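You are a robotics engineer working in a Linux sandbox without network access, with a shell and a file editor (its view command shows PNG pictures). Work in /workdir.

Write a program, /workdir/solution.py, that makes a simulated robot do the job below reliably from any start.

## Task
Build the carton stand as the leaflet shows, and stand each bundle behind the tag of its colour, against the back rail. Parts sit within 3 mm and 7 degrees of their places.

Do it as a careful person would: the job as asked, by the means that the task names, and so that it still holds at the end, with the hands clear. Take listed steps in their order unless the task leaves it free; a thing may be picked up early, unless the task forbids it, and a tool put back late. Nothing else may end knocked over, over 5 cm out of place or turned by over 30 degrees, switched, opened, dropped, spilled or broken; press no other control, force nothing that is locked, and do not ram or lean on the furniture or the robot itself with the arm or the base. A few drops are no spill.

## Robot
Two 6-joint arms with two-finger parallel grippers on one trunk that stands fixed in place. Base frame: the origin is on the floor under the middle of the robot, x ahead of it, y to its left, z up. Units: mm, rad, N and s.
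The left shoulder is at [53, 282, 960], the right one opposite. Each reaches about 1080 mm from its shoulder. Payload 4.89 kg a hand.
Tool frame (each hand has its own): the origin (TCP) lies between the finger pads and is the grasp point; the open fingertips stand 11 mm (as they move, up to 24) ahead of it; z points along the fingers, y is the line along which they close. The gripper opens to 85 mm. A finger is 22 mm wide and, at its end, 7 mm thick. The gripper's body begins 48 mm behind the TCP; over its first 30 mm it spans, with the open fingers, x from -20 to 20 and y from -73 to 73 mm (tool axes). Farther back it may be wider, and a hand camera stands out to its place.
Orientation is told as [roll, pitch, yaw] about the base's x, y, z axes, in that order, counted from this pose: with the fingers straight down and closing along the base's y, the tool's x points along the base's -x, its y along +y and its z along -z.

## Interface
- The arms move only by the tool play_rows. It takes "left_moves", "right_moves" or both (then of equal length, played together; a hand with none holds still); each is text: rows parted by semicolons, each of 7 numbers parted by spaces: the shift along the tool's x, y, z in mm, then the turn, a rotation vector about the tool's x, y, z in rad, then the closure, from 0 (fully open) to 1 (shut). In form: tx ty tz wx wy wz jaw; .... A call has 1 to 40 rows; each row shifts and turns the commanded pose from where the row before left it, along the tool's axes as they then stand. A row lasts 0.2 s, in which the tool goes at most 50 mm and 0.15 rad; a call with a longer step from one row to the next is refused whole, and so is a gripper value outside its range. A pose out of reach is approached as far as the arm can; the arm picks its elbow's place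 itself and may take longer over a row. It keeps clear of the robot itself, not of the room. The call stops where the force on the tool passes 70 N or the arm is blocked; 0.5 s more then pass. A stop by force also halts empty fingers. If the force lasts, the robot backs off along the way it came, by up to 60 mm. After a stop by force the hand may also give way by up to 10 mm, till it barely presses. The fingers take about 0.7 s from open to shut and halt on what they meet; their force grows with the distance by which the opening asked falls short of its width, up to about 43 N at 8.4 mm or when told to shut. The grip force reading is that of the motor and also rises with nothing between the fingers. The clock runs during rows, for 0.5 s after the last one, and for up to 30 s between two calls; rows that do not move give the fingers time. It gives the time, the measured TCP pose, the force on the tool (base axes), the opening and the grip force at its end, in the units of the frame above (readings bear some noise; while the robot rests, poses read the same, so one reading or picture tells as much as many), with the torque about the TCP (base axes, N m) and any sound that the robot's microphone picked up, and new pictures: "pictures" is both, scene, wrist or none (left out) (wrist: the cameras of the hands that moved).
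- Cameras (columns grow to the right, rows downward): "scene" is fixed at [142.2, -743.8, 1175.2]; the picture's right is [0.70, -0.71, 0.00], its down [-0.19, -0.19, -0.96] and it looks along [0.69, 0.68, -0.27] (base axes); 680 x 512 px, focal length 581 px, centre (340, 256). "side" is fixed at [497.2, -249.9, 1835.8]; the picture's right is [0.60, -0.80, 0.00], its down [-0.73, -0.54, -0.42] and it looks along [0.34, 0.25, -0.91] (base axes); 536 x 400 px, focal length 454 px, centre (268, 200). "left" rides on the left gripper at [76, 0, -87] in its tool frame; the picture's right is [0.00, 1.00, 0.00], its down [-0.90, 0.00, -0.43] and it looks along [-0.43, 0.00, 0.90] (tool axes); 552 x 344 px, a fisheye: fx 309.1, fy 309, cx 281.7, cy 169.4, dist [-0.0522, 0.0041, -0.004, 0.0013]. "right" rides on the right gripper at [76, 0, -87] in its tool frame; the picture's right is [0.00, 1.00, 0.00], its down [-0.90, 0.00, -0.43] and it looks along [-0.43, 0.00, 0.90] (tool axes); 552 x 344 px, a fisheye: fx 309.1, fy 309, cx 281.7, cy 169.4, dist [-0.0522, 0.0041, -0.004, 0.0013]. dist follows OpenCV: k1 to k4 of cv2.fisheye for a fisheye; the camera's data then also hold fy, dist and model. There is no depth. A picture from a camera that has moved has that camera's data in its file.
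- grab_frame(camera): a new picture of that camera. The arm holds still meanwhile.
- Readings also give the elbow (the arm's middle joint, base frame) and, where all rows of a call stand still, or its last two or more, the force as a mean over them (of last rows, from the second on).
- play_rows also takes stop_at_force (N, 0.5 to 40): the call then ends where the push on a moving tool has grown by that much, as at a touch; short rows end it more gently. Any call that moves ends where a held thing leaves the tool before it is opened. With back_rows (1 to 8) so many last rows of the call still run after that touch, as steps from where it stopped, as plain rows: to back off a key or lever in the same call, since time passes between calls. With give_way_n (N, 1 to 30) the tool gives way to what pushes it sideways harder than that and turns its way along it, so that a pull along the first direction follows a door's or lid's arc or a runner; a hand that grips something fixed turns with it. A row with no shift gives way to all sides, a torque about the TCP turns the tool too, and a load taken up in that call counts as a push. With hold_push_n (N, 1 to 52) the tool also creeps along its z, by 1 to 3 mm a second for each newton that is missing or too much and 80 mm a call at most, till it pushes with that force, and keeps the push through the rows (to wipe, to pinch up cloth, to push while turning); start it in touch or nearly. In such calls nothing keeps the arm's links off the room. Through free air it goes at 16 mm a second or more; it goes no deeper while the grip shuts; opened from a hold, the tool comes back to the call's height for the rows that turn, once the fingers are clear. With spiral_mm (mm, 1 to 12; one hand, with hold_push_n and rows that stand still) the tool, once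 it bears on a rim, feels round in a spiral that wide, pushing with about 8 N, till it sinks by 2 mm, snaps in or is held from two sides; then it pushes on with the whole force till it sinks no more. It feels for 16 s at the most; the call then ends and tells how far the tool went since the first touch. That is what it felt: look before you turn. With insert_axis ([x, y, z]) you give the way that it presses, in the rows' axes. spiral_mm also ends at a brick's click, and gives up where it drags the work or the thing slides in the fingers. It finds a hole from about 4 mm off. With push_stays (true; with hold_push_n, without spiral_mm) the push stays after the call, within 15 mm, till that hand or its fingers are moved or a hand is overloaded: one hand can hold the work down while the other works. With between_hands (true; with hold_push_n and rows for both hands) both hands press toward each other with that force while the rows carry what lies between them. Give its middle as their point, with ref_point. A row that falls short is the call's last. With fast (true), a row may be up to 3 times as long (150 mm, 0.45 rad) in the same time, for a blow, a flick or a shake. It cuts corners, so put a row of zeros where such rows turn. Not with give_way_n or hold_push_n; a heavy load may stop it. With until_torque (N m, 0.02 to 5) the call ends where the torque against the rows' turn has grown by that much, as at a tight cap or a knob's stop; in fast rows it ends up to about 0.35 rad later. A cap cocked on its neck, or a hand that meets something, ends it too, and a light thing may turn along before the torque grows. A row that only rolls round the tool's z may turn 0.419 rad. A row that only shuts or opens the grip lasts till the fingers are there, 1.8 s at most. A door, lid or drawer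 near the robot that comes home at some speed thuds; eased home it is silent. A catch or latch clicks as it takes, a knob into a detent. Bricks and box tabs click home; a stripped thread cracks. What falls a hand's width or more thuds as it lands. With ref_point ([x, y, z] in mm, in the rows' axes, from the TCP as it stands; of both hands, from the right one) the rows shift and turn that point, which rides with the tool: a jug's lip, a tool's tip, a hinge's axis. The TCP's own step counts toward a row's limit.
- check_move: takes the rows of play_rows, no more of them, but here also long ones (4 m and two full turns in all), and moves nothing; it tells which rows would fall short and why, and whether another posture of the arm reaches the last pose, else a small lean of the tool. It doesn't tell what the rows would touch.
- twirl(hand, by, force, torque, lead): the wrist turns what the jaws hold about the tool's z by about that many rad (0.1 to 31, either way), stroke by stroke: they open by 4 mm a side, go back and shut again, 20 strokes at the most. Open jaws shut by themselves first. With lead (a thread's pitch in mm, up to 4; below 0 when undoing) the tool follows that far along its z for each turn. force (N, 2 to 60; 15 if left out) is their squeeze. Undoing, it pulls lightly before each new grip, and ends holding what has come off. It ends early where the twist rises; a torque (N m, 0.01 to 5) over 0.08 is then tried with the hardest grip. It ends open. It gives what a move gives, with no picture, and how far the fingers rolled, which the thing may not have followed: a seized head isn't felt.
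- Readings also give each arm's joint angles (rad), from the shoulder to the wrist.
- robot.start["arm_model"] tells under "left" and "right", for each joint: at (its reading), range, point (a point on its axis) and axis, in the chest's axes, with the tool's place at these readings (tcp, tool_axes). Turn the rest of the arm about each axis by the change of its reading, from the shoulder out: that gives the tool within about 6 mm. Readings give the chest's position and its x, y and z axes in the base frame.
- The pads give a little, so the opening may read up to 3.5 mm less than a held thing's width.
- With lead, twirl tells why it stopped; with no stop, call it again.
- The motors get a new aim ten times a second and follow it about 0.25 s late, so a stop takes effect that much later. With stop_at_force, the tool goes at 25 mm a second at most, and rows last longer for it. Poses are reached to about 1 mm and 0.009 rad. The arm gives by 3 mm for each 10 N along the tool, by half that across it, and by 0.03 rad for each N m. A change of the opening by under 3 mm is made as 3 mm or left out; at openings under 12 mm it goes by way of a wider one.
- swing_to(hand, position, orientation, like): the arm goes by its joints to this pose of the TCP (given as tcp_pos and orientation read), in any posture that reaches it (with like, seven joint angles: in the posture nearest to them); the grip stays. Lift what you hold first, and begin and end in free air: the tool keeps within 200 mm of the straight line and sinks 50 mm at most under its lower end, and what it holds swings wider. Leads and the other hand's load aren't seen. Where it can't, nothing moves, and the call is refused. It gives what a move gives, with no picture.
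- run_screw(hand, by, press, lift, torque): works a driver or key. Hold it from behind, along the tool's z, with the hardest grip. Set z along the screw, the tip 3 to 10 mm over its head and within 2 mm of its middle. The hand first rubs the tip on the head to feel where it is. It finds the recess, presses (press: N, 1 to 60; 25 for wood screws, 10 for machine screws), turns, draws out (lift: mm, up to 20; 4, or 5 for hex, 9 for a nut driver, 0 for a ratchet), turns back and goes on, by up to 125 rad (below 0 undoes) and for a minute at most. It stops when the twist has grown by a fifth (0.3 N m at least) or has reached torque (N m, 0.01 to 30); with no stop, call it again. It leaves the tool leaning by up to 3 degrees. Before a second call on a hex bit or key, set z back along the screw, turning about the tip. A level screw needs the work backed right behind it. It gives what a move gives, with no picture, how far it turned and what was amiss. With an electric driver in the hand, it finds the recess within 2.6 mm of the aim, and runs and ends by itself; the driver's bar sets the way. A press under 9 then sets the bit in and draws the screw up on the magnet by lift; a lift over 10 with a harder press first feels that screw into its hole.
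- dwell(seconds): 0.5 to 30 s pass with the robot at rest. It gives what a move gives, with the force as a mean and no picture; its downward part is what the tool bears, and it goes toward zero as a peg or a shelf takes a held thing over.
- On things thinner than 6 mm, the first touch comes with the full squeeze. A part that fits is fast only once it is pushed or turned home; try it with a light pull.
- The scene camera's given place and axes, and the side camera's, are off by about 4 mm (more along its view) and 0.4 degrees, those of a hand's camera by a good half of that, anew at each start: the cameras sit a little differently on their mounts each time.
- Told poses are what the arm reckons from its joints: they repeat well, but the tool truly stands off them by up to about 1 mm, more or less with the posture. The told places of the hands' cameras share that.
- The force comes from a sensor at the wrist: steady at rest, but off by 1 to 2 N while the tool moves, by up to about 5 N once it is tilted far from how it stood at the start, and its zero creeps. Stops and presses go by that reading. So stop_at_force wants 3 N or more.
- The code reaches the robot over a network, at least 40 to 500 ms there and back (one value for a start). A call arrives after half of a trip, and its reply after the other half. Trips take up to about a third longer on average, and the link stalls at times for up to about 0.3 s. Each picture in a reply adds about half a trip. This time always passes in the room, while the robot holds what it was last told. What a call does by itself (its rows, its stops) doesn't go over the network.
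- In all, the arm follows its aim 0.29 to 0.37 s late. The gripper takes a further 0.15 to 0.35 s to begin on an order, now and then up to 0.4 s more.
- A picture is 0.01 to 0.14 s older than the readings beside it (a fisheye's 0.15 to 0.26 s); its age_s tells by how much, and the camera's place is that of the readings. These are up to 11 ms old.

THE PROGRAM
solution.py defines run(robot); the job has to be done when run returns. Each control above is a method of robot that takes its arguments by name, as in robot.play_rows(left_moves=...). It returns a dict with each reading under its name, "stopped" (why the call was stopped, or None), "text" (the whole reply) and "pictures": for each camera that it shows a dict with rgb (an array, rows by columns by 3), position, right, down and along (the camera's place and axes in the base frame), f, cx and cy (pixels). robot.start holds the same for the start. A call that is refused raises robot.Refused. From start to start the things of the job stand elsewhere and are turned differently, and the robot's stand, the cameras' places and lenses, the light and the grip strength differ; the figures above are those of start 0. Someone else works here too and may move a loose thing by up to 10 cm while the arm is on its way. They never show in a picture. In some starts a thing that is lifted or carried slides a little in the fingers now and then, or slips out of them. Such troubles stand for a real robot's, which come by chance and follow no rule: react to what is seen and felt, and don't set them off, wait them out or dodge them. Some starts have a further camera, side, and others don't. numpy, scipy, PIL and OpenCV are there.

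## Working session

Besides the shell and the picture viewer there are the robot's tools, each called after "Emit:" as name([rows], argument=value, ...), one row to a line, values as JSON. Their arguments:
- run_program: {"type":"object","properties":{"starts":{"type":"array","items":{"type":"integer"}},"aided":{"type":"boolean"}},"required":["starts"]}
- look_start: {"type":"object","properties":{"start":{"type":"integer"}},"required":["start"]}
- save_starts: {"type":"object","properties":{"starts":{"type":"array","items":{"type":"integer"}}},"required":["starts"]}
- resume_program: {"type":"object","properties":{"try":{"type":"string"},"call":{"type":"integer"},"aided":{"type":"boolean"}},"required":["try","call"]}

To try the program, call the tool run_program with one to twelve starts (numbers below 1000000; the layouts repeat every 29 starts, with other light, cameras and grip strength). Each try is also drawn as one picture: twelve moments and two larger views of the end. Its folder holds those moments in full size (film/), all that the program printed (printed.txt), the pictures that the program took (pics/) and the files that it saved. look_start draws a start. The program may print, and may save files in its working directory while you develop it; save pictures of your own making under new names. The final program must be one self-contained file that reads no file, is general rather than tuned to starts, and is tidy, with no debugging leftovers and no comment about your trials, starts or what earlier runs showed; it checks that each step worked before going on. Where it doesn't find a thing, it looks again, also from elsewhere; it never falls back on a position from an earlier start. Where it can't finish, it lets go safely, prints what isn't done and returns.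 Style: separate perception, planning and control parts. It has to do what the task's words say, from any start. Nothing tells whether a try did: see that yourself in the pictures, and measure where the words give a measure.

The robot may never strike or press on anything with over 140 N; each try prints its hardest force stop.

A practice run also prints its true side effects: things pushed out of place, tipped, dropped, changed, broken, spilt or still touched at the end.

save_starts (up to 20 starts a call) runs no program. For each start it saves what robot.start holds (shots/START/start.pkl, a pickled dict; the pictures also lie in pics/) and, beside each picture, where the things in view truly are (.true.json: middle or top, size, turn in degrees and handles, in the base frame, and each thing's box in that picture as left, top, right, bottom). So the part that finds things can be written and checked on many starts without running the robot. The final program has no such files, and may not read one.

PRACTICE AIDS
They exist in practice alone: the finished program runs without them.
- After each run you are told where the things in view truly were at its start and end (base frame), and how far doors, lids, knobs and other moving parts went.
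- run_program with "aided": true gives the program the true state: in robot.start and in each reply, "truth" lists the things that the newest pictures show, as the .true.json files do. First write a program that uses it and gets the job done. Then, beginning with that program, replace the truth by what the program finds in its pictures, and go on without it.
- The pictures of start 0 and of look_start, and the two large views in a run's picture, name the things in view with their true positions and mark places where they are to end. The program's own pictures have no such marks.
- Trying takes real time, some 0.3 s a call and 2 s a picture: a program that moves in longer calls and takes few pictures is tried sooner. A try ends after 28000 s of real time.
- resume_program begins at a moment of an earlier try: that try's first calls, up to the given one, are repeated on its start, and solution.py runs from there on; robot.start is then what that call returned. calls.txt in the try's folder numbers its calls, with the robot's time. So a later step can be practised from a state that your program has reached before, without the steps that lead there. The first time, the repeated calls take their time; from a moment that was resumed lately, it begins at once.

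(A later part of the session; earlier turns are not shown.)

```bash
cd /workdir; ls; wc -l src/*.py; ls dev; cat src/a_geometry.py src/b_kit.py src/c_robot.py
```

```text
dev
old
pics
runs
shots
solution.py
src
start0
   159 src/a_geometry.py
   183 src/b_kit.py
   155 src/c_robot.py
   607 src/d_perception.py
   454 src/e_planning.py
   108 src/f_control.py
   318 src/g_job.py
  1984 total
a.png
b.png
b1.txt
b2.txt
bench.py
build.sh
cam0.py
d1.txt
dbg1.py
dbg2.py
dbg3.py
drop.py
dry.py
f0.txt
f1.txt
f2.txt
fake.py
fallen.py
fitshow.py
hooks.py
kin0.py
lib0.py
m0.pkl
main.py
replay.py
sheet.py
sil.py
stock.py
t1.py
t2.py
t3.py
t4.py
truths.py
util.py
x_pass.py
"""Builds the carton stand as its leaflet shows and stands the four bundles in it.

The parts of the program, in order:
  geometry    poses, boxes, the kit as the leaflet gives it, the arm and the hand
  perception  finds the parts in the hand cameras' pictures and fits their shapes to the edges
  planning    chooses grasps, viewpoints and paths that are in reach and keep clear
  control     plays the planned motions on the robot
  job         takes the leaflet's steps in order and checks each one
Units are mm, rad and N. A pose is a 4 x 4 matrix in the robot's base frame.
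"""
import itertools
from collections import namedtuple
from contextlib import suppress
from functools import lru_cache

import cv2
import numpy as np
from scipy.ndimage import distance_transform_edt
from scipy.spatial.transform import Rotation

# ======================================================================================
# Geometry
# ======================================================================================

X, Y, Z = np.eye(3)
DEG = np.pi / 180
HANDS = ("left", "right")


def unit(v):
    return v / (np.linalg.norm(v, axis=-1, keepdims=True) + 1e-12)


def dot(a, b):
    return (a * b).sum(-1)


def turn(rotvec):
    return cv2.Rodrigues(np.asarray(rotvec, float))[0]


def rotvec_of(rotation):
    return Rotation.from_matrix(rotation).as_rotvec()


def pose(position=(0, 0, 0), rotation=np.eye(3)):
    matrix = np.eye(4)
    matrix[:3, :3], matrix[:3, 3] = rotation, position
    return matrix


def inverse(a):
    return pose(-a[:3, :3].T @ a[:3, 3], a[:3, :3].T)


def apply(a, points):
    return np.asarray(points, float) @ a[:3, :3].T + a[:3, 3]


def shifted(a, shift):
    return pose(a[:3, 3] + shift, a[:3, :3])


def nudged(a, twist):
    """The pose shifted by twist[:3] and turned about its own origin by twist[3:]."""
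    return pose(a[:3, 3] + twist[:3], turn(twist[3:]) @ a[:3, :3])


def twist_between(a, b):
    return np.r_[b[:3, 3] - a[:3, 3], rotvec_of(b[:3, :3] @ a[:3, :3].T)]


def gap_between(a, b):
    """The distance and the angle between two poses."""
    twist = twist_between(a, b)
    return np.linalg.norm(twist[:3]), np.linalg.norm(twist[3:])


def close(a, b, distance, angle):
    return bool(np.all(np.less(gap_between(a, b), (distance, angle))))


def between(a, b, share):
    return nudged(a, share * twist_between(a, b))


def frame(y_axis, z_axis):
    """The rotation with this z axis whose y axis lies nearest to the given one."""
    x_axis = unit(np.cross(y_axis, z_axis))
    return np.column_stack([x_axis, np.cross(unit(z_axis), x_axis), unit(z_axis)])


class Boxes:
    """A set of oriented boxes."""

    def __init__(self, centres=(), halves=(), axes=None):
        self.centres = np.array(centres, float).reshape(-1, 3)
        self.halves = np.array(halves, float).reshape(-1, 3)
        self.axes = np.tile(np.eye(3), (len(self.centres), 1, 1)) if axes is None else axes

    @staticmethod
    def spanning(*spans):
        """Boxes along the axes, each given as (x0, x1, y0, y1, z0, z1)."""
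        spans = np.array(spans, float).reshape(-1, 3, 2)
        return Boxes(spans.mean(2), abs(spans[..., 1] - spans[..., 0]) / 2)

    @staticmethod
    def bar(a, b, across, width, thickness):
        """One box from a to b, of this width along the direction across."""
        a, b = np.array(a, float), np.array(b, float)
        halves = [thickness / 2, width / 2, np.linalg.norm(b - a) / 2]
        return Boxes((a + b) / 2, halves, frame(across, b - a)[None])

    @staticmethod
    def joined(sets):
        sets = [Boxes(), *sets]
        return Boxes(*(np.concatenate([getattr(s, name) for s in sets]) for name in ("centres", "halves", "axes")))

    def at(self, where):
        return Boxes(apply(where, self.centres), self.halves, where[:3, :3] @ self.axes)

    def grown(self, by):
        return Boxes(self.centres, self.halves + by, self.axes)

    def only(self, keep):
        return Boxes(self.centres[keep], self.halves[keep], self.axes[keep])

    def corners(self):
        signs = np.array(list(itertools.product((-1, 1), repeat=3)))
        return self.centres[:, None] + (signs * self.halves[:, None]) @ self.axes.transpose(0, 2, 1)

    def extents(self):
        return np.einsum("bij,bj->bi", abs(self.axes), self.halves)

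    def hides(self, eye, points):
        """Which points have a box between them and the eye."""
        low, high = np.vstack([points, eye]).min(0), np.vstack([points, eye]).max(0)
        extents = self.extents()
        near = self.only(((self.centres + extents > low) & (self.centres - extents < high)).all(1))
        start = (eye - near.centres)[:, None] @ near.axes
        way = (points - eye) @ near.axes + 1e-9
        first, second = (-near.halves[:, None] - start) / way, (near.halves[:, None] - start) / way
        enter, leave = np.minimum(first, second).max(2), np.maximum(first, second).min(2)
        return ((enter < leave) & (enter < 1) & (leave > 0)).any(0)

    def distance_to(self, other, enough=25.0):
        """The least gap between these boxes and the other's along a separating axis; below 0 they overlap."""
        apart = abs(self.centres[:, None] - other.centres) - self.extents()[:, None] - other.extents()
        i, j = np.nonzero(apart.max(2, initial=-np.inf) < enough)
        if not len(i):
            return enough
        a, b = self.axes[i].transpose(0, 2, 1), other.axes[j].transpose(0, 2, 1)
        crossed = np.cross(a[:, :, None], b[:, None]).reshape(-1, 9, 3)
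        axes = unit(np.concatenate([a, b, crossed], 1) + 1e-6 * Z).transpose(0, 2, 1)
        gaps = (abs((other.centres[j] - self.centres[i])[:, None] @ axes)
                - self.halves[i, None] @ abs(a @ axes) - other.halves[j, None] @ abs(b @ axes))
        return min(enough, gaps.max(2).min())


# ---- The kit -------------------------------------------------------------------------
# Each part's origin is the middle of its foot, the base's the middle of its top. As built,
# x points from the tags to the back rail, y to the left and z up.

BASE_HALF, BASE_THICKNESS = 125.0, 22.0
HOLE_ROWS, HOLE_COLUMNS, HOLE_RADIUS, HOLE_DEPTH = (-20.0, 70.0), (104.0, 52.0, 0.0, -52.0, -104.0), 3.4, 20.0
SLOT_ROW, SLOT_HALF, SLOT_DEPTH = -106.0, (3.5, 17.5), 20.0
PIN_ROW, PIN_OFFSET, PIN_RADIUS, PIN_HEIGHT = 112.0, 80.0, 4.0, 18.0
HOOP_HALF_SPAN, HOOP_BAR, HOOP_BEND, WIRE_RADIUS = 45.0, 83.0, 14.0, 2.8
RAIL_SIZE, RAIL_HOLE_RADIUS = (18.0, 240.0, 28.0), 4.5
TAG_SIZE, TAG_ROUNDING, LETTER_HEIGHT = (6.0, 34.0, 50.0), 3.0, 35.0
BUNDLE_THICKNESS, BAND_AT, BAND_WIDTH = 34.0, 0.28, 22.0
BAYS = {"green": 78.0, "blue": 26.0, "orange": -26.0, "red": -78.0}
BUNDLE_SIZES = {"green": (125.0, 100.0), "blue": (145.0, 110.0), "orange": (165.0, 122.0), "red": (185.0, 136.0)}
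ENTRY_DEPTH = {"hoop": HOLE_DEPTH, "rail": PIN_HEIGHT, "tag": SLOT_DEPTH, "bundle": 0.0}
HOLDER_FLOOR = 4.0  # over the board: where hoops and tags stand in their holders
HOLDER_PIECES = {"hoop": (-65, 65, -25, 25, -HOLDER_FLOOR, 20), "tag": (-24, 24, -32, 32, -HOLDER_FLOOR, 14)}
TOLERANCE = (2.1, 5.5 * DEG)
TALLEST = 160.0  # nothing of the kit stands higher over the board

FLAT, WIRE, TIP = range(3)


class Shape:
    """What a part looks like: boxes for its body, and points on the edges that a camera can see."""

    def __init__(self, kind, tint, boxes):
        self.kind, self.tint, self.boxes = kind, tint, boxes
        self.faces, self.wires, self._samples = [], [], []

    def _edge(self, point, along, outward, normal=(0, 0, 0), beside=(0, 0, 0), form=FLAT, tint=None, depth=np.inf):
        """An edge point of a face with this normal, which reaches depth back from it and may go on into a face beside."""
        self._samples.append((point, along, outward, normal, beside, form, tint or self.tint, depth))

    def rectangle(self, centre, half_a, half_b, folds=(False, False), opening=False, tint=None, spacing=4.0):
        """A face of the part's tint, or an opening in one; its normal is half_a x half_b.

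        folds tells, for the sides at +-half_a and +-half_b, whether the tint goes on round the corner.
        """
        centre, normal = np.array(centre, float), unit(np.cross(half_a, half_b))
        corners = centre + np.array([half_a + half_b, half_a - half_b, -half_a - half_b, half_b - half_a])
        if not opening:
            self.faces.append((corners, normal))
        for out, along, fold in ((half_a, half_b, folds[0]), (half_b, half_a, folds[1])):
            count = max(2, round(2 * np.linalg.norm(along) / spacing))
            for side, step in itertools.product((1, -1), (np.arange(count) + 0.5) * 2 / count - 1):
                outward = side * unit(out)
                self._edge(centre + side * out + step * along, unit(along), -outward if opening else outward,
                           normal, outward * fold, tint=tint, depth=2 * np.linalg.norm(out))

    def hole(self, centre, radius, normal=Z, tint=None):
        angles = np.arange(10) * 2 * np.pi / 10
        spokes = np.outer(np.cos(angles), X) + np.outer(np.sin(angles), Y)
        for spoke in spokes:
            self._edge(centre + radius * spoke, np.cross(normal, spoke), -spoke, normal, tint=tint, depth=2 * radius)

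    def block(self, centre, half, open_along_x=False, spacing=4.0):
        """A box in the part's tint; without its two ends along x it is a band."""
        for axis, side in itertools.product(range(int(open_along_x), 3), (1, -1)):
            a, b = (axis + 1) % 3, (axis + 2) % 3
            folds = tuple(not (open_along_x and k == 0) for k in (a, b))
            self.rectangle(centre + side * half[axis] * np.eye(3)[axis], side * half[a] * np.eye(3)[a],
                           half[b] * np.eye(3)[b], folds, spacing=spacing)

    def wire(self, path, spacing=4.0):
        """A round wire along the path, with round ends."""
        for a, b in zip(path, path[1:]):
            self.wires.append(np.array([a, b]))
            count = max(1, round(np.linalg.norm(b - a) / spacing))
            for side, step in itertools.product((1, -1), (np.arange(count) + 0.5) / count):
                self._edge(a + step * (b - a), side * unit(b - a), (0, 0, 0), form=WIRE)
        for end, inner in ((path[0], path[1]), (path[-1], path[-2])):
            for _ in range(3):
                self._edge(end, (0, 0, 0), unit(end - inner), form=TIP)

    def round_off(self, is_corner):
        self._samples = [sample for sample in self._samples if not is_corner(sample[0])]

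    def finished(self):
        columns = [np.array(column) for column in zip(*self._samples)]
        self.points, self.along, self.outward, self.normals, self.beside, self.forms, self.tints, self.depths = columns
        corners = self.boxes.corners().reshape(-1, 3)
        self.middle = (corners.min(0) + corners.max(0)) / 2
        return self


def standing_box(size):
    return Boxes(Z * size[2] / 2, np.array(size) / 2)


def base_shape():
    pins = [(PIN_ROW - PIN_RADIUS, PIN_ROW + PIN_RADIUS, y - PIN_RADIUS, y + PIN_RADIUS, 0, PIN_HEIGHT)
            for y in (PIN_OFFSET, -PIN_OFFSET)]
    plate = (-BASE_HALF, BASE_HALF, -BASE_HALF, BASE_HALF, -BASE_THICKNESS, 0)
    shape = Shape("base", "yellow", Boxes.spanning(plate, *pins))
    shape.rectangle((0, 0, 0), BASE_HALF * X, BASE_HALF * Y, spacing=12.0)
    for x, y in itertools.product(HOLE_ROWS, HOLE_COLUMNS):
        shape.hole(np.array([x, y, 0]), HOLE_RADIUS, tint="bright")
    for y in BAYS.values():
        shape.rectangle((SLOT_ROW, y, 0), SLOT_HALF[0] * X, SLOT_HALF[1] * Y, opening=True, tint="bright", spacing=5.0)
    return shape.finished()


def hoop_shape():
    bar, r = HOOP_BAR, WIRE_RADIUS
    half = [np.array([HOOP_HALF_SPAN, 0, 3.0])]
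    for angle in np.linspace(0, np.pi / 2, 5):
        half.append(np.array([HOOP_HALF_SPAN - HOOP_BEND * (1 - np.cos(angle)), 0, bar - HOOP_BEND * (1 - np.sin(angle))]))
    path = half + [point * [-1, 1, 1] for point in half[::-1]]
    outline = [path[0] - r * Z, path[1], path[5], path[6], path[10], path[11] - r * Z]
    shape = Shape("hoop", "dark", Boxes.joined(Boxes.bar(a, b, Y, 2 * r, 2 * r) for a, b in zip(outline, outline[1:])))
    shape.wire(path)
    return shape.finished()


def rail_shape():
    shape = Shape("rail", "grey", standing_box(RAIL_SIZE))
    shape.block(Z * RAIL_SIZE[2] / 2, np.array(RAIL_SIZE) / 2, spacing=6.0)
    for y, (z, normal) in itertools.product((PIN_OFFSET, -PIN_OFFSET), ((RAIL_SIZE[2], Z), (0, -Z))):
        shape.hole(np.array([0, y, z]), RAIL_HOLE_RADIUS, normal, tint="bright")
    return shape.finished()


def tag_shape(colour):
    shape, half = Shape("tag", colour, standing_box(TAG_SIZE)), np.array(TAG_SIZE) / 2
    shape.block(Z * half[2], half, spacing=2.0)
    shape.round_off(lambda point: (abs(point - Z * half[2]) > half - TAG_ROUNDING)[1:].all())
    return shape.finished()


def bundle_shape(colour):
    length, height = BUNDLE_SIZES[colour]
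    shape = Shape("bundle", colour, standing_box((length, BUNDLE_THICKNESS, height)))
    for side in (1, -1):
        shape.block(np.array([side * BAND_AT * length, 0, height / 2]),
                    np.array([BAND_WIDTH, BUNDLE_THICKNESS, height]) / 2, open_along_x=True)
    return shape.finished()


class Part:
    """One thing of the kit and where it was last seen."""

    def __init__(self, name, shape, places=()):
        self.name, self.shape, self.kind = name, shape, shape.kind
        self.places = places  # where the leaflet lets it go, in the base's frame
        self.pose = None
        self.seat = None  # its pose in the base's frame, while it sits in one of its places
        self.goal = None  # the place that it is being taken to
        self.picked_at = None  # its pose when it was last taken up
        self.lost_at = None  # the spot at which it went missing
        self.holder = Boxes()  # the piece of the holder that it stands or stood in

    def boxes(self):
        return self.shape.boxes.at(self.pose)

    def middle(self):
        return apply(self.pose, self.shape.middle)

    def lose(self):
        self.lost_at, self.pose, self.seat = self.middle(), None, None

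    def in_place(self):
        """Whether it sits in a place as its holes, slot or bay would have it; what is sunk in may lean by its play."""
        anchor = pose(ENTRY_DEPTH[self.kind] / 2 * Z)
        return self.seat is not None and any(close(self.seat @ anchor, place @ anchor, *TOLERANCE) for place in self.places)


def either_way(position):
    return [pose(position), pose(position, turn(np.pi * Z))]


def kit_parts():
    """The base, and the parts of each further step of the leaflet."""
    hole_pairs = [place for y in HOLE_COLUMNS for place in either_way((np.mean(HOLE_ROWS), y, -HOLE_DEPTH))]
    hoops = [Part(f"hoop {n + 1}", hoop_shape(), hole_pairs) for n in range(len(HOLE_COLUMNS))]
    rail = Part("back rail", rail_shape(), either_way((PIN_ROW, 0, 0)))
    tags = [Part(f"{colour} tag", tag_shape(colour), either_way((SLOT_ROW, y, -SLOT_DEPTH))) for colour, y in BAYS.items()]
    bundles = [Part(f"{colour} bundle", bundle_shape(colour),
                    either_way((PIN_ROW - (RAIL_SIZE[0] + BUNDLE_SIZES[colour][0]) / 2, y, 0)))
               for colour, y in BAYS.items()]
    return Part("base", base_shape()), hoops, rail, tags, bundles


# ---- The arm and the hand ------------------------------------------------------------

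SHOULDERS = {"left": np.array([60.0, 420.0, 960.0]), "right": np.array([60.0, -420.0, 960.0])}
UPPER_ARM, FOREARM, WRIST_LINK, WRIST_TO_TCP = 425.0, 392.0, 100.0, 242.0
WRIST_INSET, FOREARM_INSET = 134.0, 7.0
FINGERS_DOWN = np.diag([-1.0, 1.0, -1.0])
FULL_GAP = 85.0
CAMERA_ON_TOOL = pose((76, 0, -87), np.column_stack([Y, unit(np.array([-0.902, 0, -0.431])),
                                                     unit(np.array([-0.431, 0, 0.902]))]))

Posture = namedtuple("Posture", "stretch bend roll joints")


def posture(hand, tool):
    """How the arm stands, elbow up, for a pose of its tool.

    stretch is the distance that the upper arm and the forearm span, bend the sine of the middle
    wrist joint, roll the last joint's angle, joints the points from the elbow to the gripper.
    """
    inward = -1.0 if hand == "left" else 1.0
    pointing = tool[:3, 2]
    centre = tool[:3, 3] - WRIST_TO_TCP * pointing - SHOULDERS[hand]
    heading = np.arctan2(centre[1], centre[0]) - inward * np.arcsin(min(1.0, WRIST_INSET / np.hypot(*centre[:2])))
    ahead = np.array([np.cos(heading), np.sin(heading), 0])
    aside = np.array([-ahead[1], ahead[0], 0])
    link = np.array([-pointing[2] * aside[1], pointing[2] * aside[0], pointing[0] * aside[1] - pointing[1] * aside[0]])
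    bend = np.linalg.norm(link)
    link = link / (bend + 1e-9)
    wrist = centre - WRIST_LINK * link
    stretch = np.hypot(wrist @ ahead, wrist[2])
    cosine = (stretch ** 2 + UPPER_ARM ** 2 - FOREARM ** 2) / (2 * stretch * UPPER_ARM)
    rise = np.arctan2(wrist[2], wrist @ ahead) + np.arccos(np.clip(cosine, -1, 1))
    elbow = UPPER_ARM * (np.cos(rise) * ahead + np.sin(rise) * Z) + inward * FOREARM_INSET * aside
    joints = [elbow, wrist - inward * (WRIST_INSET - FOREARM_INSET) * aside, wrist, centre, centre + 130 * pointing]
    roll = np.arctan2(link @ tool[:3, 1], -link @ tool[:3, 0])
    return Posture(stretch, bend, roll, np.array(joints) + SHOULDERS[hand])


def arm_boxes(hand, tool):
    joints = posture(hand, tool).joints
    bars = [Boxes.bar(a - 40 * unit(b - a), b + 40 * unit(b - a), unit(np.cross(b - a, Z + 0.01 * X)), 84, 84)
            for a, b in zip(joints[:3], joints[1:4])]
    return Boxes.joined(bars + [Boxes.spanning((-38, 38, -38, 38, -300, -160)).at(tool)])


def fingertip(gap):
    """How far the fingertips stand ahead of the TCP at this opening."""
    return 24.3 - 57.5 * (1 - np.sqrt(1 - ((gap / 2 - 5.5) / 57.5) ** 2))


@lru_cache(maxsize=None)
def gripper_boxes(gap):
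    """The gripper in its tool frame, for an opening in whole mm; the last two boxes are the camera's."""
    tip, inner = fingertip(gap), gap / 2
    elbow_y, elbow_z = np.interp(gap, (0, 43, 85), (57, 62, 63)), np.interp(gap, (0, 43, 85), (-65, -77, -90))
    parts = []
    for s in (1, -1):
        parts += [Boxes.spanning((-11, 11, s * inner, s * (inner + 7.5), tip - 38, tip),
                                 (-10, 10, s * (inner + 7.5), s * (inner + 13.5), tip - 41, tip - 5.5),
                                 (-15, 15, s * (inner + 1), s * (inner + 31), tip - 54, tip - 42)),
                  Boxes.bar((0, s * (inner + 26), tip - 47), (0, s * elbow_y, elbow_z), X, 27, 12),
                  Boxes.bar((0, s * (inner + 8), tip - 52), (0, s * 13, -77), X, 39, 13),
                  Boxes.bar((0, s * (elbow_y + 6), elbow_z), (0, s * 30, -84), X, 27, 16)]
    parts += [Boxes.spanning((-19, 19, -26, 26, -103, -49), (-19, 19, -42, 42, -103, -70),
                             (-36, 36, -36, 36, -160, -103), (-55, -31, -19, 19, -121, -84)),
              Boxes.bar((38, 0, -123), (70, 0, -109), Y, 16, 9),
              Boxes([0, 0, -12], [20, 13, 13]).at(CAMERA_ON_TOOL)]
    return Boxes.joined(parts)


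def body_boxes(hand, tool, gap, with_camera=True):
    gripper = gripper_boxes(round(gap))
    gripper = gripper if with_camera else gripper.only(slice(0, -2))
    return Boxes.joined([gripper.at(tool), arm_boxes(hand, tool)])


# in_hand is the part's pose in the tool frame. site lies in the part, between the pads, its y along the closing
# line. A grip that skims is for a thin part that lies flat: the fingertips go down to what it lies on.
Grip = namedtuple("Grip", "in_hand width site skims cost")


class Arm:
    """Where an arm stands, what it holds and how its camera truly sits on it."""

    def __init__(self, hand):
        self.hand, self.tool, self.gap, self.force = hand, None, FULL_GAP, np.zeros(3)
        self.held, self.grip = None, None
        self.lens, self.camera_fix = None, np.eye(4)

    def boxes(self, with_camera=True):
        return body_boxes(self.hand, self.tool, self.gap, with_camera)

    def load(self):
        return self.held.shape.boxes.at(self.grip.in_hand) if self.held else Boxes()


# ---- The scene -----------------------------------------------------------------------

class Scene:
    """All that is known of the bench: the parts, the arms and the room that is left alone."""

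    def __init__(self):
        self.arms = {hand: Arm(hand) for hand in HANDS}
        self.base, self.hoops, self.rail, self.tags, self.bundles = kit_parts()
        self.parts = [self.base, *self.hoops, self.rail, *self.tags, *self.bundles]
        self.level = None  # the height of the board on which the kit stands
        self.back = 0.0  # how far the kit reaches ahead; the leaflet stands behind it
        self.fence = Boxes()
        self.shunned = []  # (hand, pose of its tool) wherever something went wrong

    def other(self, arm):
        return next(other for other in self.arms.values() if other is not arm)

    def holder_of(self, part):
        return next((arm for arm in self.arms.values() if arm.held is part), None)

    def located(self):
        return [part for part in self.parts if part.pose is not None]

    def seated(self):
        return [part for part in self.parts if part.seat is not None]

    def missing(self):
        return [part for part in self.parts if part.pose is None]

    def solids(self, without=()):
        return Boxes.joined([part.boxes() for part in self.located() if part not in without]
                            + [part.holder for part in self.parts])

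    def set_base(self, where):
        self.base.pose = where
        for part in self.seated():
            part.pose = where @ part.seat

    def shun(self, hand, tool):
        self.shunned.append((hand, tool))

    def aversion(self, hand, tool):
        """A cost for a pose of the tool, by how often something went wrong close to it."""
        return 5 * sum(own == hand and close(tool, bad, 12, 8 * DEG) for own, bad in self.shunned)

    def behind(self, distance):
        """The room that begins this far behind the kit and leans back as the leaflet does."""
        return Boxes.spanning((0, 300, -2000, 2000, 0, 320)).at(pose((self.back + distance, 0, self.level), turn(25 * DEG * Y)))

    def fence_in(self, unsure=False):
        """Leaves the room over the kit free; if unsure where the parts are, only the room over the tallest."""
        level, sideways = self.level, self.solids().corners()[..., 1]
        self.back = max(self.back, *(part.boxes().corners()[..., 0].max() for part in self.located() if part.picked_at is None))
        ground = Boxes.spanning((0, 2000, -2000, 2000, 0, level + (TALLEST if unsure else 0)),
                                (0, 2000, sideways.max() + 90, 2000, 0, level + TALLEST),
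                                (0, 2000, -2000, sideways.min() - 90, 0, level + TALLEST))
        self.fence = Boxes.joined([ground, self.behind(25)])
```

```bash
cd /workdir; sed -n 1,330p src/d_perception.py
```

```text
# ======================================================================================
# Perception
# ======================================================================================

# For each tint: the mix of red, green and blue that is high on it, and the least step that counts as an edge.
TINTS = {"yellow": ((0.6, 0.4, -1.0), 7.0), "bright": ((0.5, 0.5, 0.0), 12.0), "dark": ((-1.3, 0.0, 0.3), 12.0),
         "grey": ((-1.0, 0.0, 1.1), 7.0), "red": ((1.0, -1.25, 0.0), 8.0), "orange": ((1.0, -1.2, 0.0), 6.0),
         "green": ((-1.0, 1.0, 0.0), 9.0), "blue": ((-1.0, 0.0, 1.0), 10.0)}
HUES = {"yellow": (43, 10), "red": (2, 11), "orange": (25, 7), "green": (130, 35), "blue": (220, 25)}

# How far a fit may move a pose, as standard deviations of its twist.
STILL = np.array([0.8, 0.8, 0.5, 0.003, 0.003, 0.012])
RESTING = np.array([5, 5, 1.0, 0.006, 0.006, 0.1])
AT_ANY_HEIGHT = np.array([30, 30, 30, 0.005, 0.005, 0.2])
FREE = np.array([4, 4, 4, 0.08, 0.08, 0.08])
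SEATED = np.array([1.0, 1.0, 0.6, 0.012, 0.012, 0.012])
RIDING = SEATED / 2
PINCHED = np.array([1.2, 0.6, 1.2, 0.008, 0.015, 0.005])
SLIDING = np.array([5, 0.6, 5, 0.02, 0.12, 0.01])
ROLLING = np.array([0, 0, 0, 0.04, 0, 0])  # what a hoop has more in its holes
ARM_ERROR = np.array([0.6, 0.6, 0.6, 0.001, 0.001, 0.001])
MOUNT_ERROR = np.array([3, 3, 4, 0.006, 0.006, 0.006])
GLOOM = 45.0  # where the picture is darker, a missing edge tells nothing
BLOOM = 0.5  # pixels by which a whole outline may look too wide or too narrow
# How far edges are looked for, round by round, in mm.
NEAR, MIDDLING, FAR = (2, 1.5, 1), (5, 3, 2, 1.5, 1), (10, 6, 4, 2.5, 1.5, 1)


class Lens:
    """A camera's projection, in its own axes: right, down, along."""

    def __init__(self, picture):
        self.focal = np.array([picture["f"], picture.get("fy", picture["f"])])
        self.centre = np.array([picture["cx"], picture["cy"]])
        self.terms = np.r_[np.asarray(picture["dist"], float)[::-1], 1.0]
        self.size = np.array(picture["rgb"].shape[1::-1])

    def project(self, points):
        radius = np.hypot(points[..., 0], points[..., 1]) + 1e-9
        angle = np.minimum(np.arctan2(radius, points[..., 2]), 1.4)
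        scale = angle * np.polyval(self.terms, angle ** 2) / radius
        return points[..., :2] * scale[..., None] * self.focal + self.centre

    def shows(self, pixels, border=4):
        return ((pixels > border) & (pixels < self.size - 1 - border)).all(-1)


class View:
    """One picture of a hand camera, with the camera's pose and the robot's own parts in its way."""

    def __init__(self, picture, arm, arms):
        self.hand, self.lens = arm.hand, Lens(picture)
        axes = frame(np.array(picture["down"], float), np.array(picture["along"], float))
        self.pose = pose(picture["position"], axes) @ arm.camera_fix
        self.blind = Boxes.joined(other.boxes(with_camera=other is not arm) for other in arms)
        rgb = cv2.GaussianBlur(np.asarray(picture["rgb"], np.float32), (0, 0), 0.6)
        self.rgb = rgb * (150 / max(np.percentile(rgb[..., 1], 90), 30))
        self._channels, self._likeness = {}, {}

    def project(self, points):
        return self.lens.project(apply(inverse(self.pose), points))

    def channel(self, tint):
        if tint not in self._channels:
            self._channels[tint] = self.rgb @ np.float32(TINTS[tint][0])
        return self._channels[tint]

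    def likeness(self, tint):
        """From 0 to about 1: how much each pixel looks like the tint."""
        if tint not in self._likeness:
            hue, _, value = cv2.split(cv2.cvtColor(cv2.GaussianBlur(self.rgb, (0, 0), 0.8), cv2.COLOR_RGB2HSV))
            if tint in HUES:
                middle, width = HUES[tint]
                saturation = np.ptp(self.rgb, axis=2) / (value + 15)
                like = np.exp(-0.5 * (((hue - middle + 180) % 360 - 180) / width) ** 2) * (saturation - 0.15) / 0.4
                if tint in ("red", "orange"):
                    like *= np.clip((self.channel(tint) / (value + 15) - 0.02) / 0.15, 0, 1)
            elif tint == "grey":
                like = (2 * self.rgb[..., 2] - self.rgb[..., 0] - 60) / 100
            else:
                like = (cv2.morphologyEx(self.channel(tint), cv2.MORPH_TOPHAT, np.ones((17, 17))) - 15) / 60
            self._likeness[tint] = np.clip(like, 0, 1).astype(np.float32)
        return self._likeness[tint]


def sample(image, pixels):
    pixels = np.asarray(pixels, np.float32)
    return cv2.remap(image, pixels[..., 0], pixels[..., 1], cv2.INTER_LINEAR, borderMode=cv2.BORDER_REPLICATE)


# ---- Fitting shapes to edges ---------------------------------------------------------

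Outline = namedtuple("Outline", "index points pixels tangent across slope crease")


def outline(lens, camera, shape, where, blockers):
    """The shape's edge points that the camera sees.

    tangent and across are the edge's directions in the picture, slope is how far the point's
    picture moves across the edge, outward, as the point shifts. At a crease a top meets a side
    of the same tint, and only the light tells them apart.
    """
    eye, rotation, to_camera = camera[:3, 3], where[:3, :3], inverse(camera)
    points = apply(where, shape.points)
    along, outward, normals, beside = (axis @ rotation.T for axis in (shape.along, shape.outward, shape.normals, shape.beside))
    sight = unit(points - eye)
    wire, tip, fold = shape.forms == WIRE, shape.forms == TIP, shape.beside.any(1)
    outward[wire] = unit(np.cross(along[wire], sight[wire]))
    along[tip] = unit(np.cross(outward[tip], sight[tip]))
    outward[tip] = np.cross(sight[tip], along[tip])
    points[wire | tip] += WIRE_RADIUS * outward[wire | tip]
    pixels = lens.project(apply(to_camera, points))
    facing, facing_beside = -dot(normals, sight), -dot(beside, sight)
    crease = (facing_beside > 0.15) & ((normals - beside)[:, 2] > 0.6)
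    seen = (wire | tip | ((facing > 0) & (crease | (facing_beside <= 0)))) & (abs(dot(along, sight)) < 0.95)
    index = np.flatnonzero(seen & lens.shows(pixels))
    points, pixels, outward, crease = points[index], pixels[index], outward[index], crease[index]
    motion = (lens.project(apply(to_camera, points[:, None] + 0.1 * np.eye(3))) - pixels[:, None]) / 0.1
    tangent = unit(np.einsum("nji,nj->ni", motion, along[index]))
    across = tangent[:, ::-1] * [1, -1]
    across *= np.sign(np.einsum("ni,nji,nj->n", across, motion, outward))[:, None]
    slope = np.einsum("ni,nji->nj", across, motion)
    pitch = dot(slope, outward) + 1e-9
    inside = points - np.minimum(2.5 / pitch, 4)[:, None] * outward
    hidden = (blockers.grown(1.2).hides(eye, np.vstack([points, inside])).reshape(2, -1).any(0)
              | shape.boxes.at(where).grown(1.0).hides(eye, points - 16 * sight[index]))
    keep = ~hidden & ((pitch * shape.depths[index] > 2.5) | (fold[index] & ~crease))
    return Outline(*(column[keep] for column in (index, points, pixels, tangent, across, slope, crease)))


Edges = namedtuple("Edges", "points slope miss found scale")


def find_edges(view, camera, shape, where, blockers, reach):
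    """Looks across each visible edge of the shape, reach mm to both sides, for that edge in the picture.

    For each edge point: miss is how many pixels farther out the edge was found, found whether
    it was, and scale the pixels that 1 mm takes.
    """
    index, points, pixels, tangent, across, slope, crease = outline(view.lens, camera, shape, where, blockers)
    if not len(index):
        return Edges(points, slope, np.zeros(0), np.zeros(0, bool), np.zeros(0))
    scale = np.linalg.norm(slope, axis=1)
    span = np.clip(reach * scale, 2.0, 30.0)
    steps = np.arange(-np.ceil(span.max()) - 0.5, np.ceil(span.max()) + 0.6, 0.5)
    tints = np.where(crease, "bright", shape.tints[index])
    least = np.array([TINTS[tint][1] for tint in tints])

    def drops(origins):
        """By how much the tint falls off outward, at each step from the origins."""
        line = origins[:, None] + np.arange(steps[0] - 1, steps[-1] + 1.1, 0.5)[:, None] * across[:, None]
        profile = np.zeros(line.shape[:2])
        for tint in set(tints):
            rows = tints == tint
            profile[rows] = np.mean([sample(view.channel(tint), line[rows] + k * tangent[rows, None]) for k in (-1, 0, 1)], 0)
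        return profile[:, :-4] - profile[:, 4:]

    drop = drops(pixels)
    strength = np.maximum(drop, 0)
    if shape.wires:
        other_side = -drops(pixels - 2 * WIRE_RADIUS * scale[:, None] * across) * (shape.forms[index] == WIRE)[:, None]
        strength = np.sqrt(strength * (np.maximum(cv2.dilate(other_side, np.ones((1, 5))), 0) + least[:, None]))
    peaks = (drop[:, 1:-1] >= drop[:, :-2]) & (drop[:, 1:-1] > drop[:, 2:]) & (abs(steps[1:-1]) <= span[:, None])
    worth = peaks * strength[:, 1:-1] * np.exp(-0.5 * (steps[1:-1] / (0.8 * span[:, None])) ** 2)
    best, rows = worth.argmax(1) + 1, np.arange(len(index))
    before, top, after = (drop[rows, best + k] for k in (-1, 0, 1))
    miss = steps[best] + np.clip(0.25 * (after - before) / np.maximum(2 * top - before - after, 1e-6), -0.25, 0.25)
    found = (worth.max(1) > 0) & (top > least)
    lit = sample(view.rgb, pixels[:, None] + np.array([-2.5, 2.5])[:, None] * across[:, None]).max((1, 2)) > GLOOM
    return Edges(*(column[found | (lit & ~crease)] for column in (points, slope, miss, found, scale)))


def lever(edges, pivot):
    """How each edge point's picture moves with a twist along and about the pivot's axes."""
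    return np.hstack([edges.slope @ pivot[:3, :3], np.cross(edges.points - pivot[:3, 3], edges.slope) @ pivot[:3, :3]])


def support_of(rows, hits):
    """How well the edges that were found bear out a pose, from 0 to 1.

    It is their share of all visible edges, but less where those that tell of some one way of
    moving are missing, as the ends are for a rail that has slid along its length.
    """
    rows = rows / (np.linalg.norm(rows[:, :3], axis=1, keepdims=True) + 1e-9) * np.repeat([1, 0.008], 3)
    found, visible = (some.T @ some + 2 * np.eye(6) for some in (rows[hits], rows))
    return min(hits.sum() / max(len(hits), 1), 0.3 + np.linalg.eigvals(np.linalg.solve(visible, found)).real.min())


class Item:
    """A shape to be fitted: a first guess at its pose, and its leeway along and about the axes of a pivot."""

    def __init__(self, shape, guess, leeway, pivot=None, rides=False):
        self.shape, self.guess, self.leeway = shape, guess, leeway
        self.pivot = pose(apply(guess, shape.middle)) if pivot is None else pivot
        self.rides = rides  # whether it also moves with the first item of the fit

    def motion(self, twist):
        return self.pivot @ nudged(np.eye(4), twist) @ inverse(self.pivot)


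Fit = namedtuple("Fit", "pose support count")


def fit(views, items, others, reaches, mounts=None):
    """Fits the items' poses to the edges in the views, all together; gives a Fit for each.

    others are the boxes that may hide them. Each view's own pose gives by the arm's error. With
    mounts, a dict, the cameras' true places on the hands are fitted too and entered there. count
    is the number of visible edge points; the first item's include those of all that ride on it.
    """
    hands = sorted({view.hand for view in views}) if mounts is not None else []
    leeway = np.concatenate([item.leeway for item in items] + [ARM_ERROR] * len(views) + [MOUNT_ERROR] * len(hands))
    state = np.zeros((len(leeway) // 6, 6))
    for reach in (*reaches, None):
        motions = [item.motion(twist) for item, twist in zip(items, state)]
        motions = [motions[0] @ motion if item.rides else motion for item, motion in zip(items, motions)]
        poses = [motion @ item.guess for item, motion in zip(items, motions)]
        bodies = [item.shape.boxes.at(where) for item, where in zip(items, poses)]
        normal, pull = np.diag(leeway ** -2.0), -state.ravel() / leeway ** 2
        levers, hits = [[] for _ in items], [[] for _ in items]
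        for (v, view), (i, item) in itertools.product(enumerate(views, len(items)), enumerate(items)):
            m = len(items) + len(views) + hands.index(view.hand) if hands else None
            camera = (view.pose @ nudged(np.eye(4), state[m]) if hands else view.pose) @ nudged(np.eye(4), state[v])
            blockers = Boxes.joined([others, view.blind, *bodies[:i], *bodies[i + 1:]])
            edges = find_edges(view, camera, item.shape, poses[i], blockers, reach or 1)
            rows = np.zeros((len(edges.miss), *state.shape))
            rows[:, [v, m] if hands else [v]] = -lever(edges, camera)[:, None]
            for k in (i, 0) if item.rides else (i,):
                rows[:, k] = lever(edges, motions[k] @ items[k].pivot)
                levers[k].append(rows[:, k])
                hits[k].append(edges.found & (abs(edges.miss) < np.maximum(0.8 * edges.scale, 1.2)))
            rows = rows.reshape(len(rows), state.size)
            width = np.maximum(0.4 * (reach or 1) * edges.scale, 0.8)
            weight = edges.found / (1 + (edges.miss / width) ** 2) ** 2
            weighted = rows.T * weight
            weighted -= np.outer(weighted.sum(1), weight) / (weight.sum() + BLOOM ** -2)
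            normal += weighted @ rows
            pull += weighted @ edges.miss
        if reach:
            state += np.linalg.solve(normal, pull).reshape(-1, 6)
    if hands:
        mounts.update({hand: nudged(np.eye(4), twist) for hand, twist in zip(hands, state[-len(hands):])})
    return [Fit(where, support_of(np.vstack(levers[i]), np.concatenate(hits[i])), sum(map(len, hits[i])))
            for i, where in enumerate(poses)]


def likeliest(views, trials, others):
    """Makes each trial, (items, reaches), till one fits well; a later one counts only if it is clearly better."""
    best, best_worth = None, -1
    for items, reaches in trials:
        fits = fit(views, items, others, reaches)
        worth = (fits[0].support + fits[-1].support) / 2
        if worth > best_worth + 0.05:
            best, best_worth = fits, worth
        if best_worth > 0.92:
            break
    return best


def convincing(result):
    return result.count >= 30 and result.support >= 0.68


def beyond_doubt(result):
    return result.count > 100 and result.support > 0.85


def refuted(result, least_count=30):
    return result.count >= least_count and result.support < 0.5


def clearest(views, shape, where, blockers):
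    """The few views that show the shape at this pose best."""
    def shown(view):
        return np.linalg.norm(outline(view.lens, view.pose, shape, where, Boxes.joined([blockers, view.blind])).slope)

    return sorted(views, key=shown)[-4:]


# ---- Searching -----------------------------------------------------------------------

def top_pattern(shape, heading, cell):
    """The upright shape from above as a template that sums to zero, and the height of what it shows."""
    rotation = turn(heading * Z)
    tops = [corners @ rotation.T for corners, normal in shape.faces if normal[2] > 0.9]
    wires = [ends @ rotation.T for ends in shape.wires]
    height = max(piece[:, 2].max() for piece in tops + wires)
    rim = 50 if shape.kind == "base" else 10
    half = int((np.linalg.norm(shape.boxes.corners()[..., :2], axis=-1).max() + 1.5 * rim) / cell)
    inside, body = np.zeros((2, 2 * half + 1, 2 * half + 1), np.uint8)

    def pixels(points):
        return np.round((points[:, :2] / cell + half) * 16).astype(np.int32)

    for corners in tops:
        cv2.fillConvexPoly(inside, pixels(corners), 1, shift=4)
    for ends in wires:
        if ends[:, 2].min() > height - 2:
            cv2.polylines(inside, [pixels(ends)], False, 1, max(1, int(2 * WIRE_RADIUS / cell) - 1), shift=4)
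    for corners in shape.boxes.corners():
        cv2.fillConvexPoly(body, cv2.convexHull(pixels(corners @ rotation.T)), 1, shift=4)
    ring = int(rim / cell) * 2 + 1
    outside = cv2.dilate(body, np.ones((ring, ring), np.uint8)) * (1 - inside)
    return (inside / inside.sum() - outside / outside.sum()).astype(np.float32), height


def search_upright(views, shape, level, area, count, others):
    """First guesses at the shape's pose, best first, where it stands upright on a top at this level.

    area is (x0, x1, y0, y1). The views are laid flat at the height of the shape's top and compared
    with its pattern at every heading.
    """
    cell = {"base": 4.0, "rail": 3.0, "bundle": 3.0}.get(shape.kind, 2.0)
    origin_z = level - shape.boxes.corners()[..., 2].min()
    template, height = top_pattern(shape, 0, cell)
    pad = len(template) // 2
    xs, ys = (np.arange(low - pad * cell, high + pad * cell, cell) for low, high in (area[:2], area[2:]))
    plane = np.stack([*np.meshgrid(xs, ys), np.full((len(ys), len(xs)), origin_z + height)], -1)
    total, weights = np.zeros((2, *plane.shape[:2]), np.float32)
    for view in views:
        pixels = view.project(plane)
        coarse, hiding = plane[::4, ::4], Boxes.joined([view.blind, others]).grown(1.2)
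        hidden = np.array([hiding.hides(view.pose[:3, 3], row) for row in coarse], np.float32)
        clear = cv2.resize(hidden, plane.shape[1::-1]) < 0.1
        weight = view.lens.shows(pixels) * clear * (300 / np.linalg.norm(plane - view.pose[:3, 3], axis=2)) ** 2
        total += weight * sample(view.likeness(shape.tint), pixels)
        weights += weight
    flat = (total + 0.03 * total.sum() / max(weights.sum(), 1e-6)) / (weights + 0.03)
    step = {"base": 5, "rail": 3, "tag": 12}.get(shape.kind, 6) * DEG
    headings = np.arange(0, np.pi / 2 if shape.kind == "base" else np.pi, step)
```

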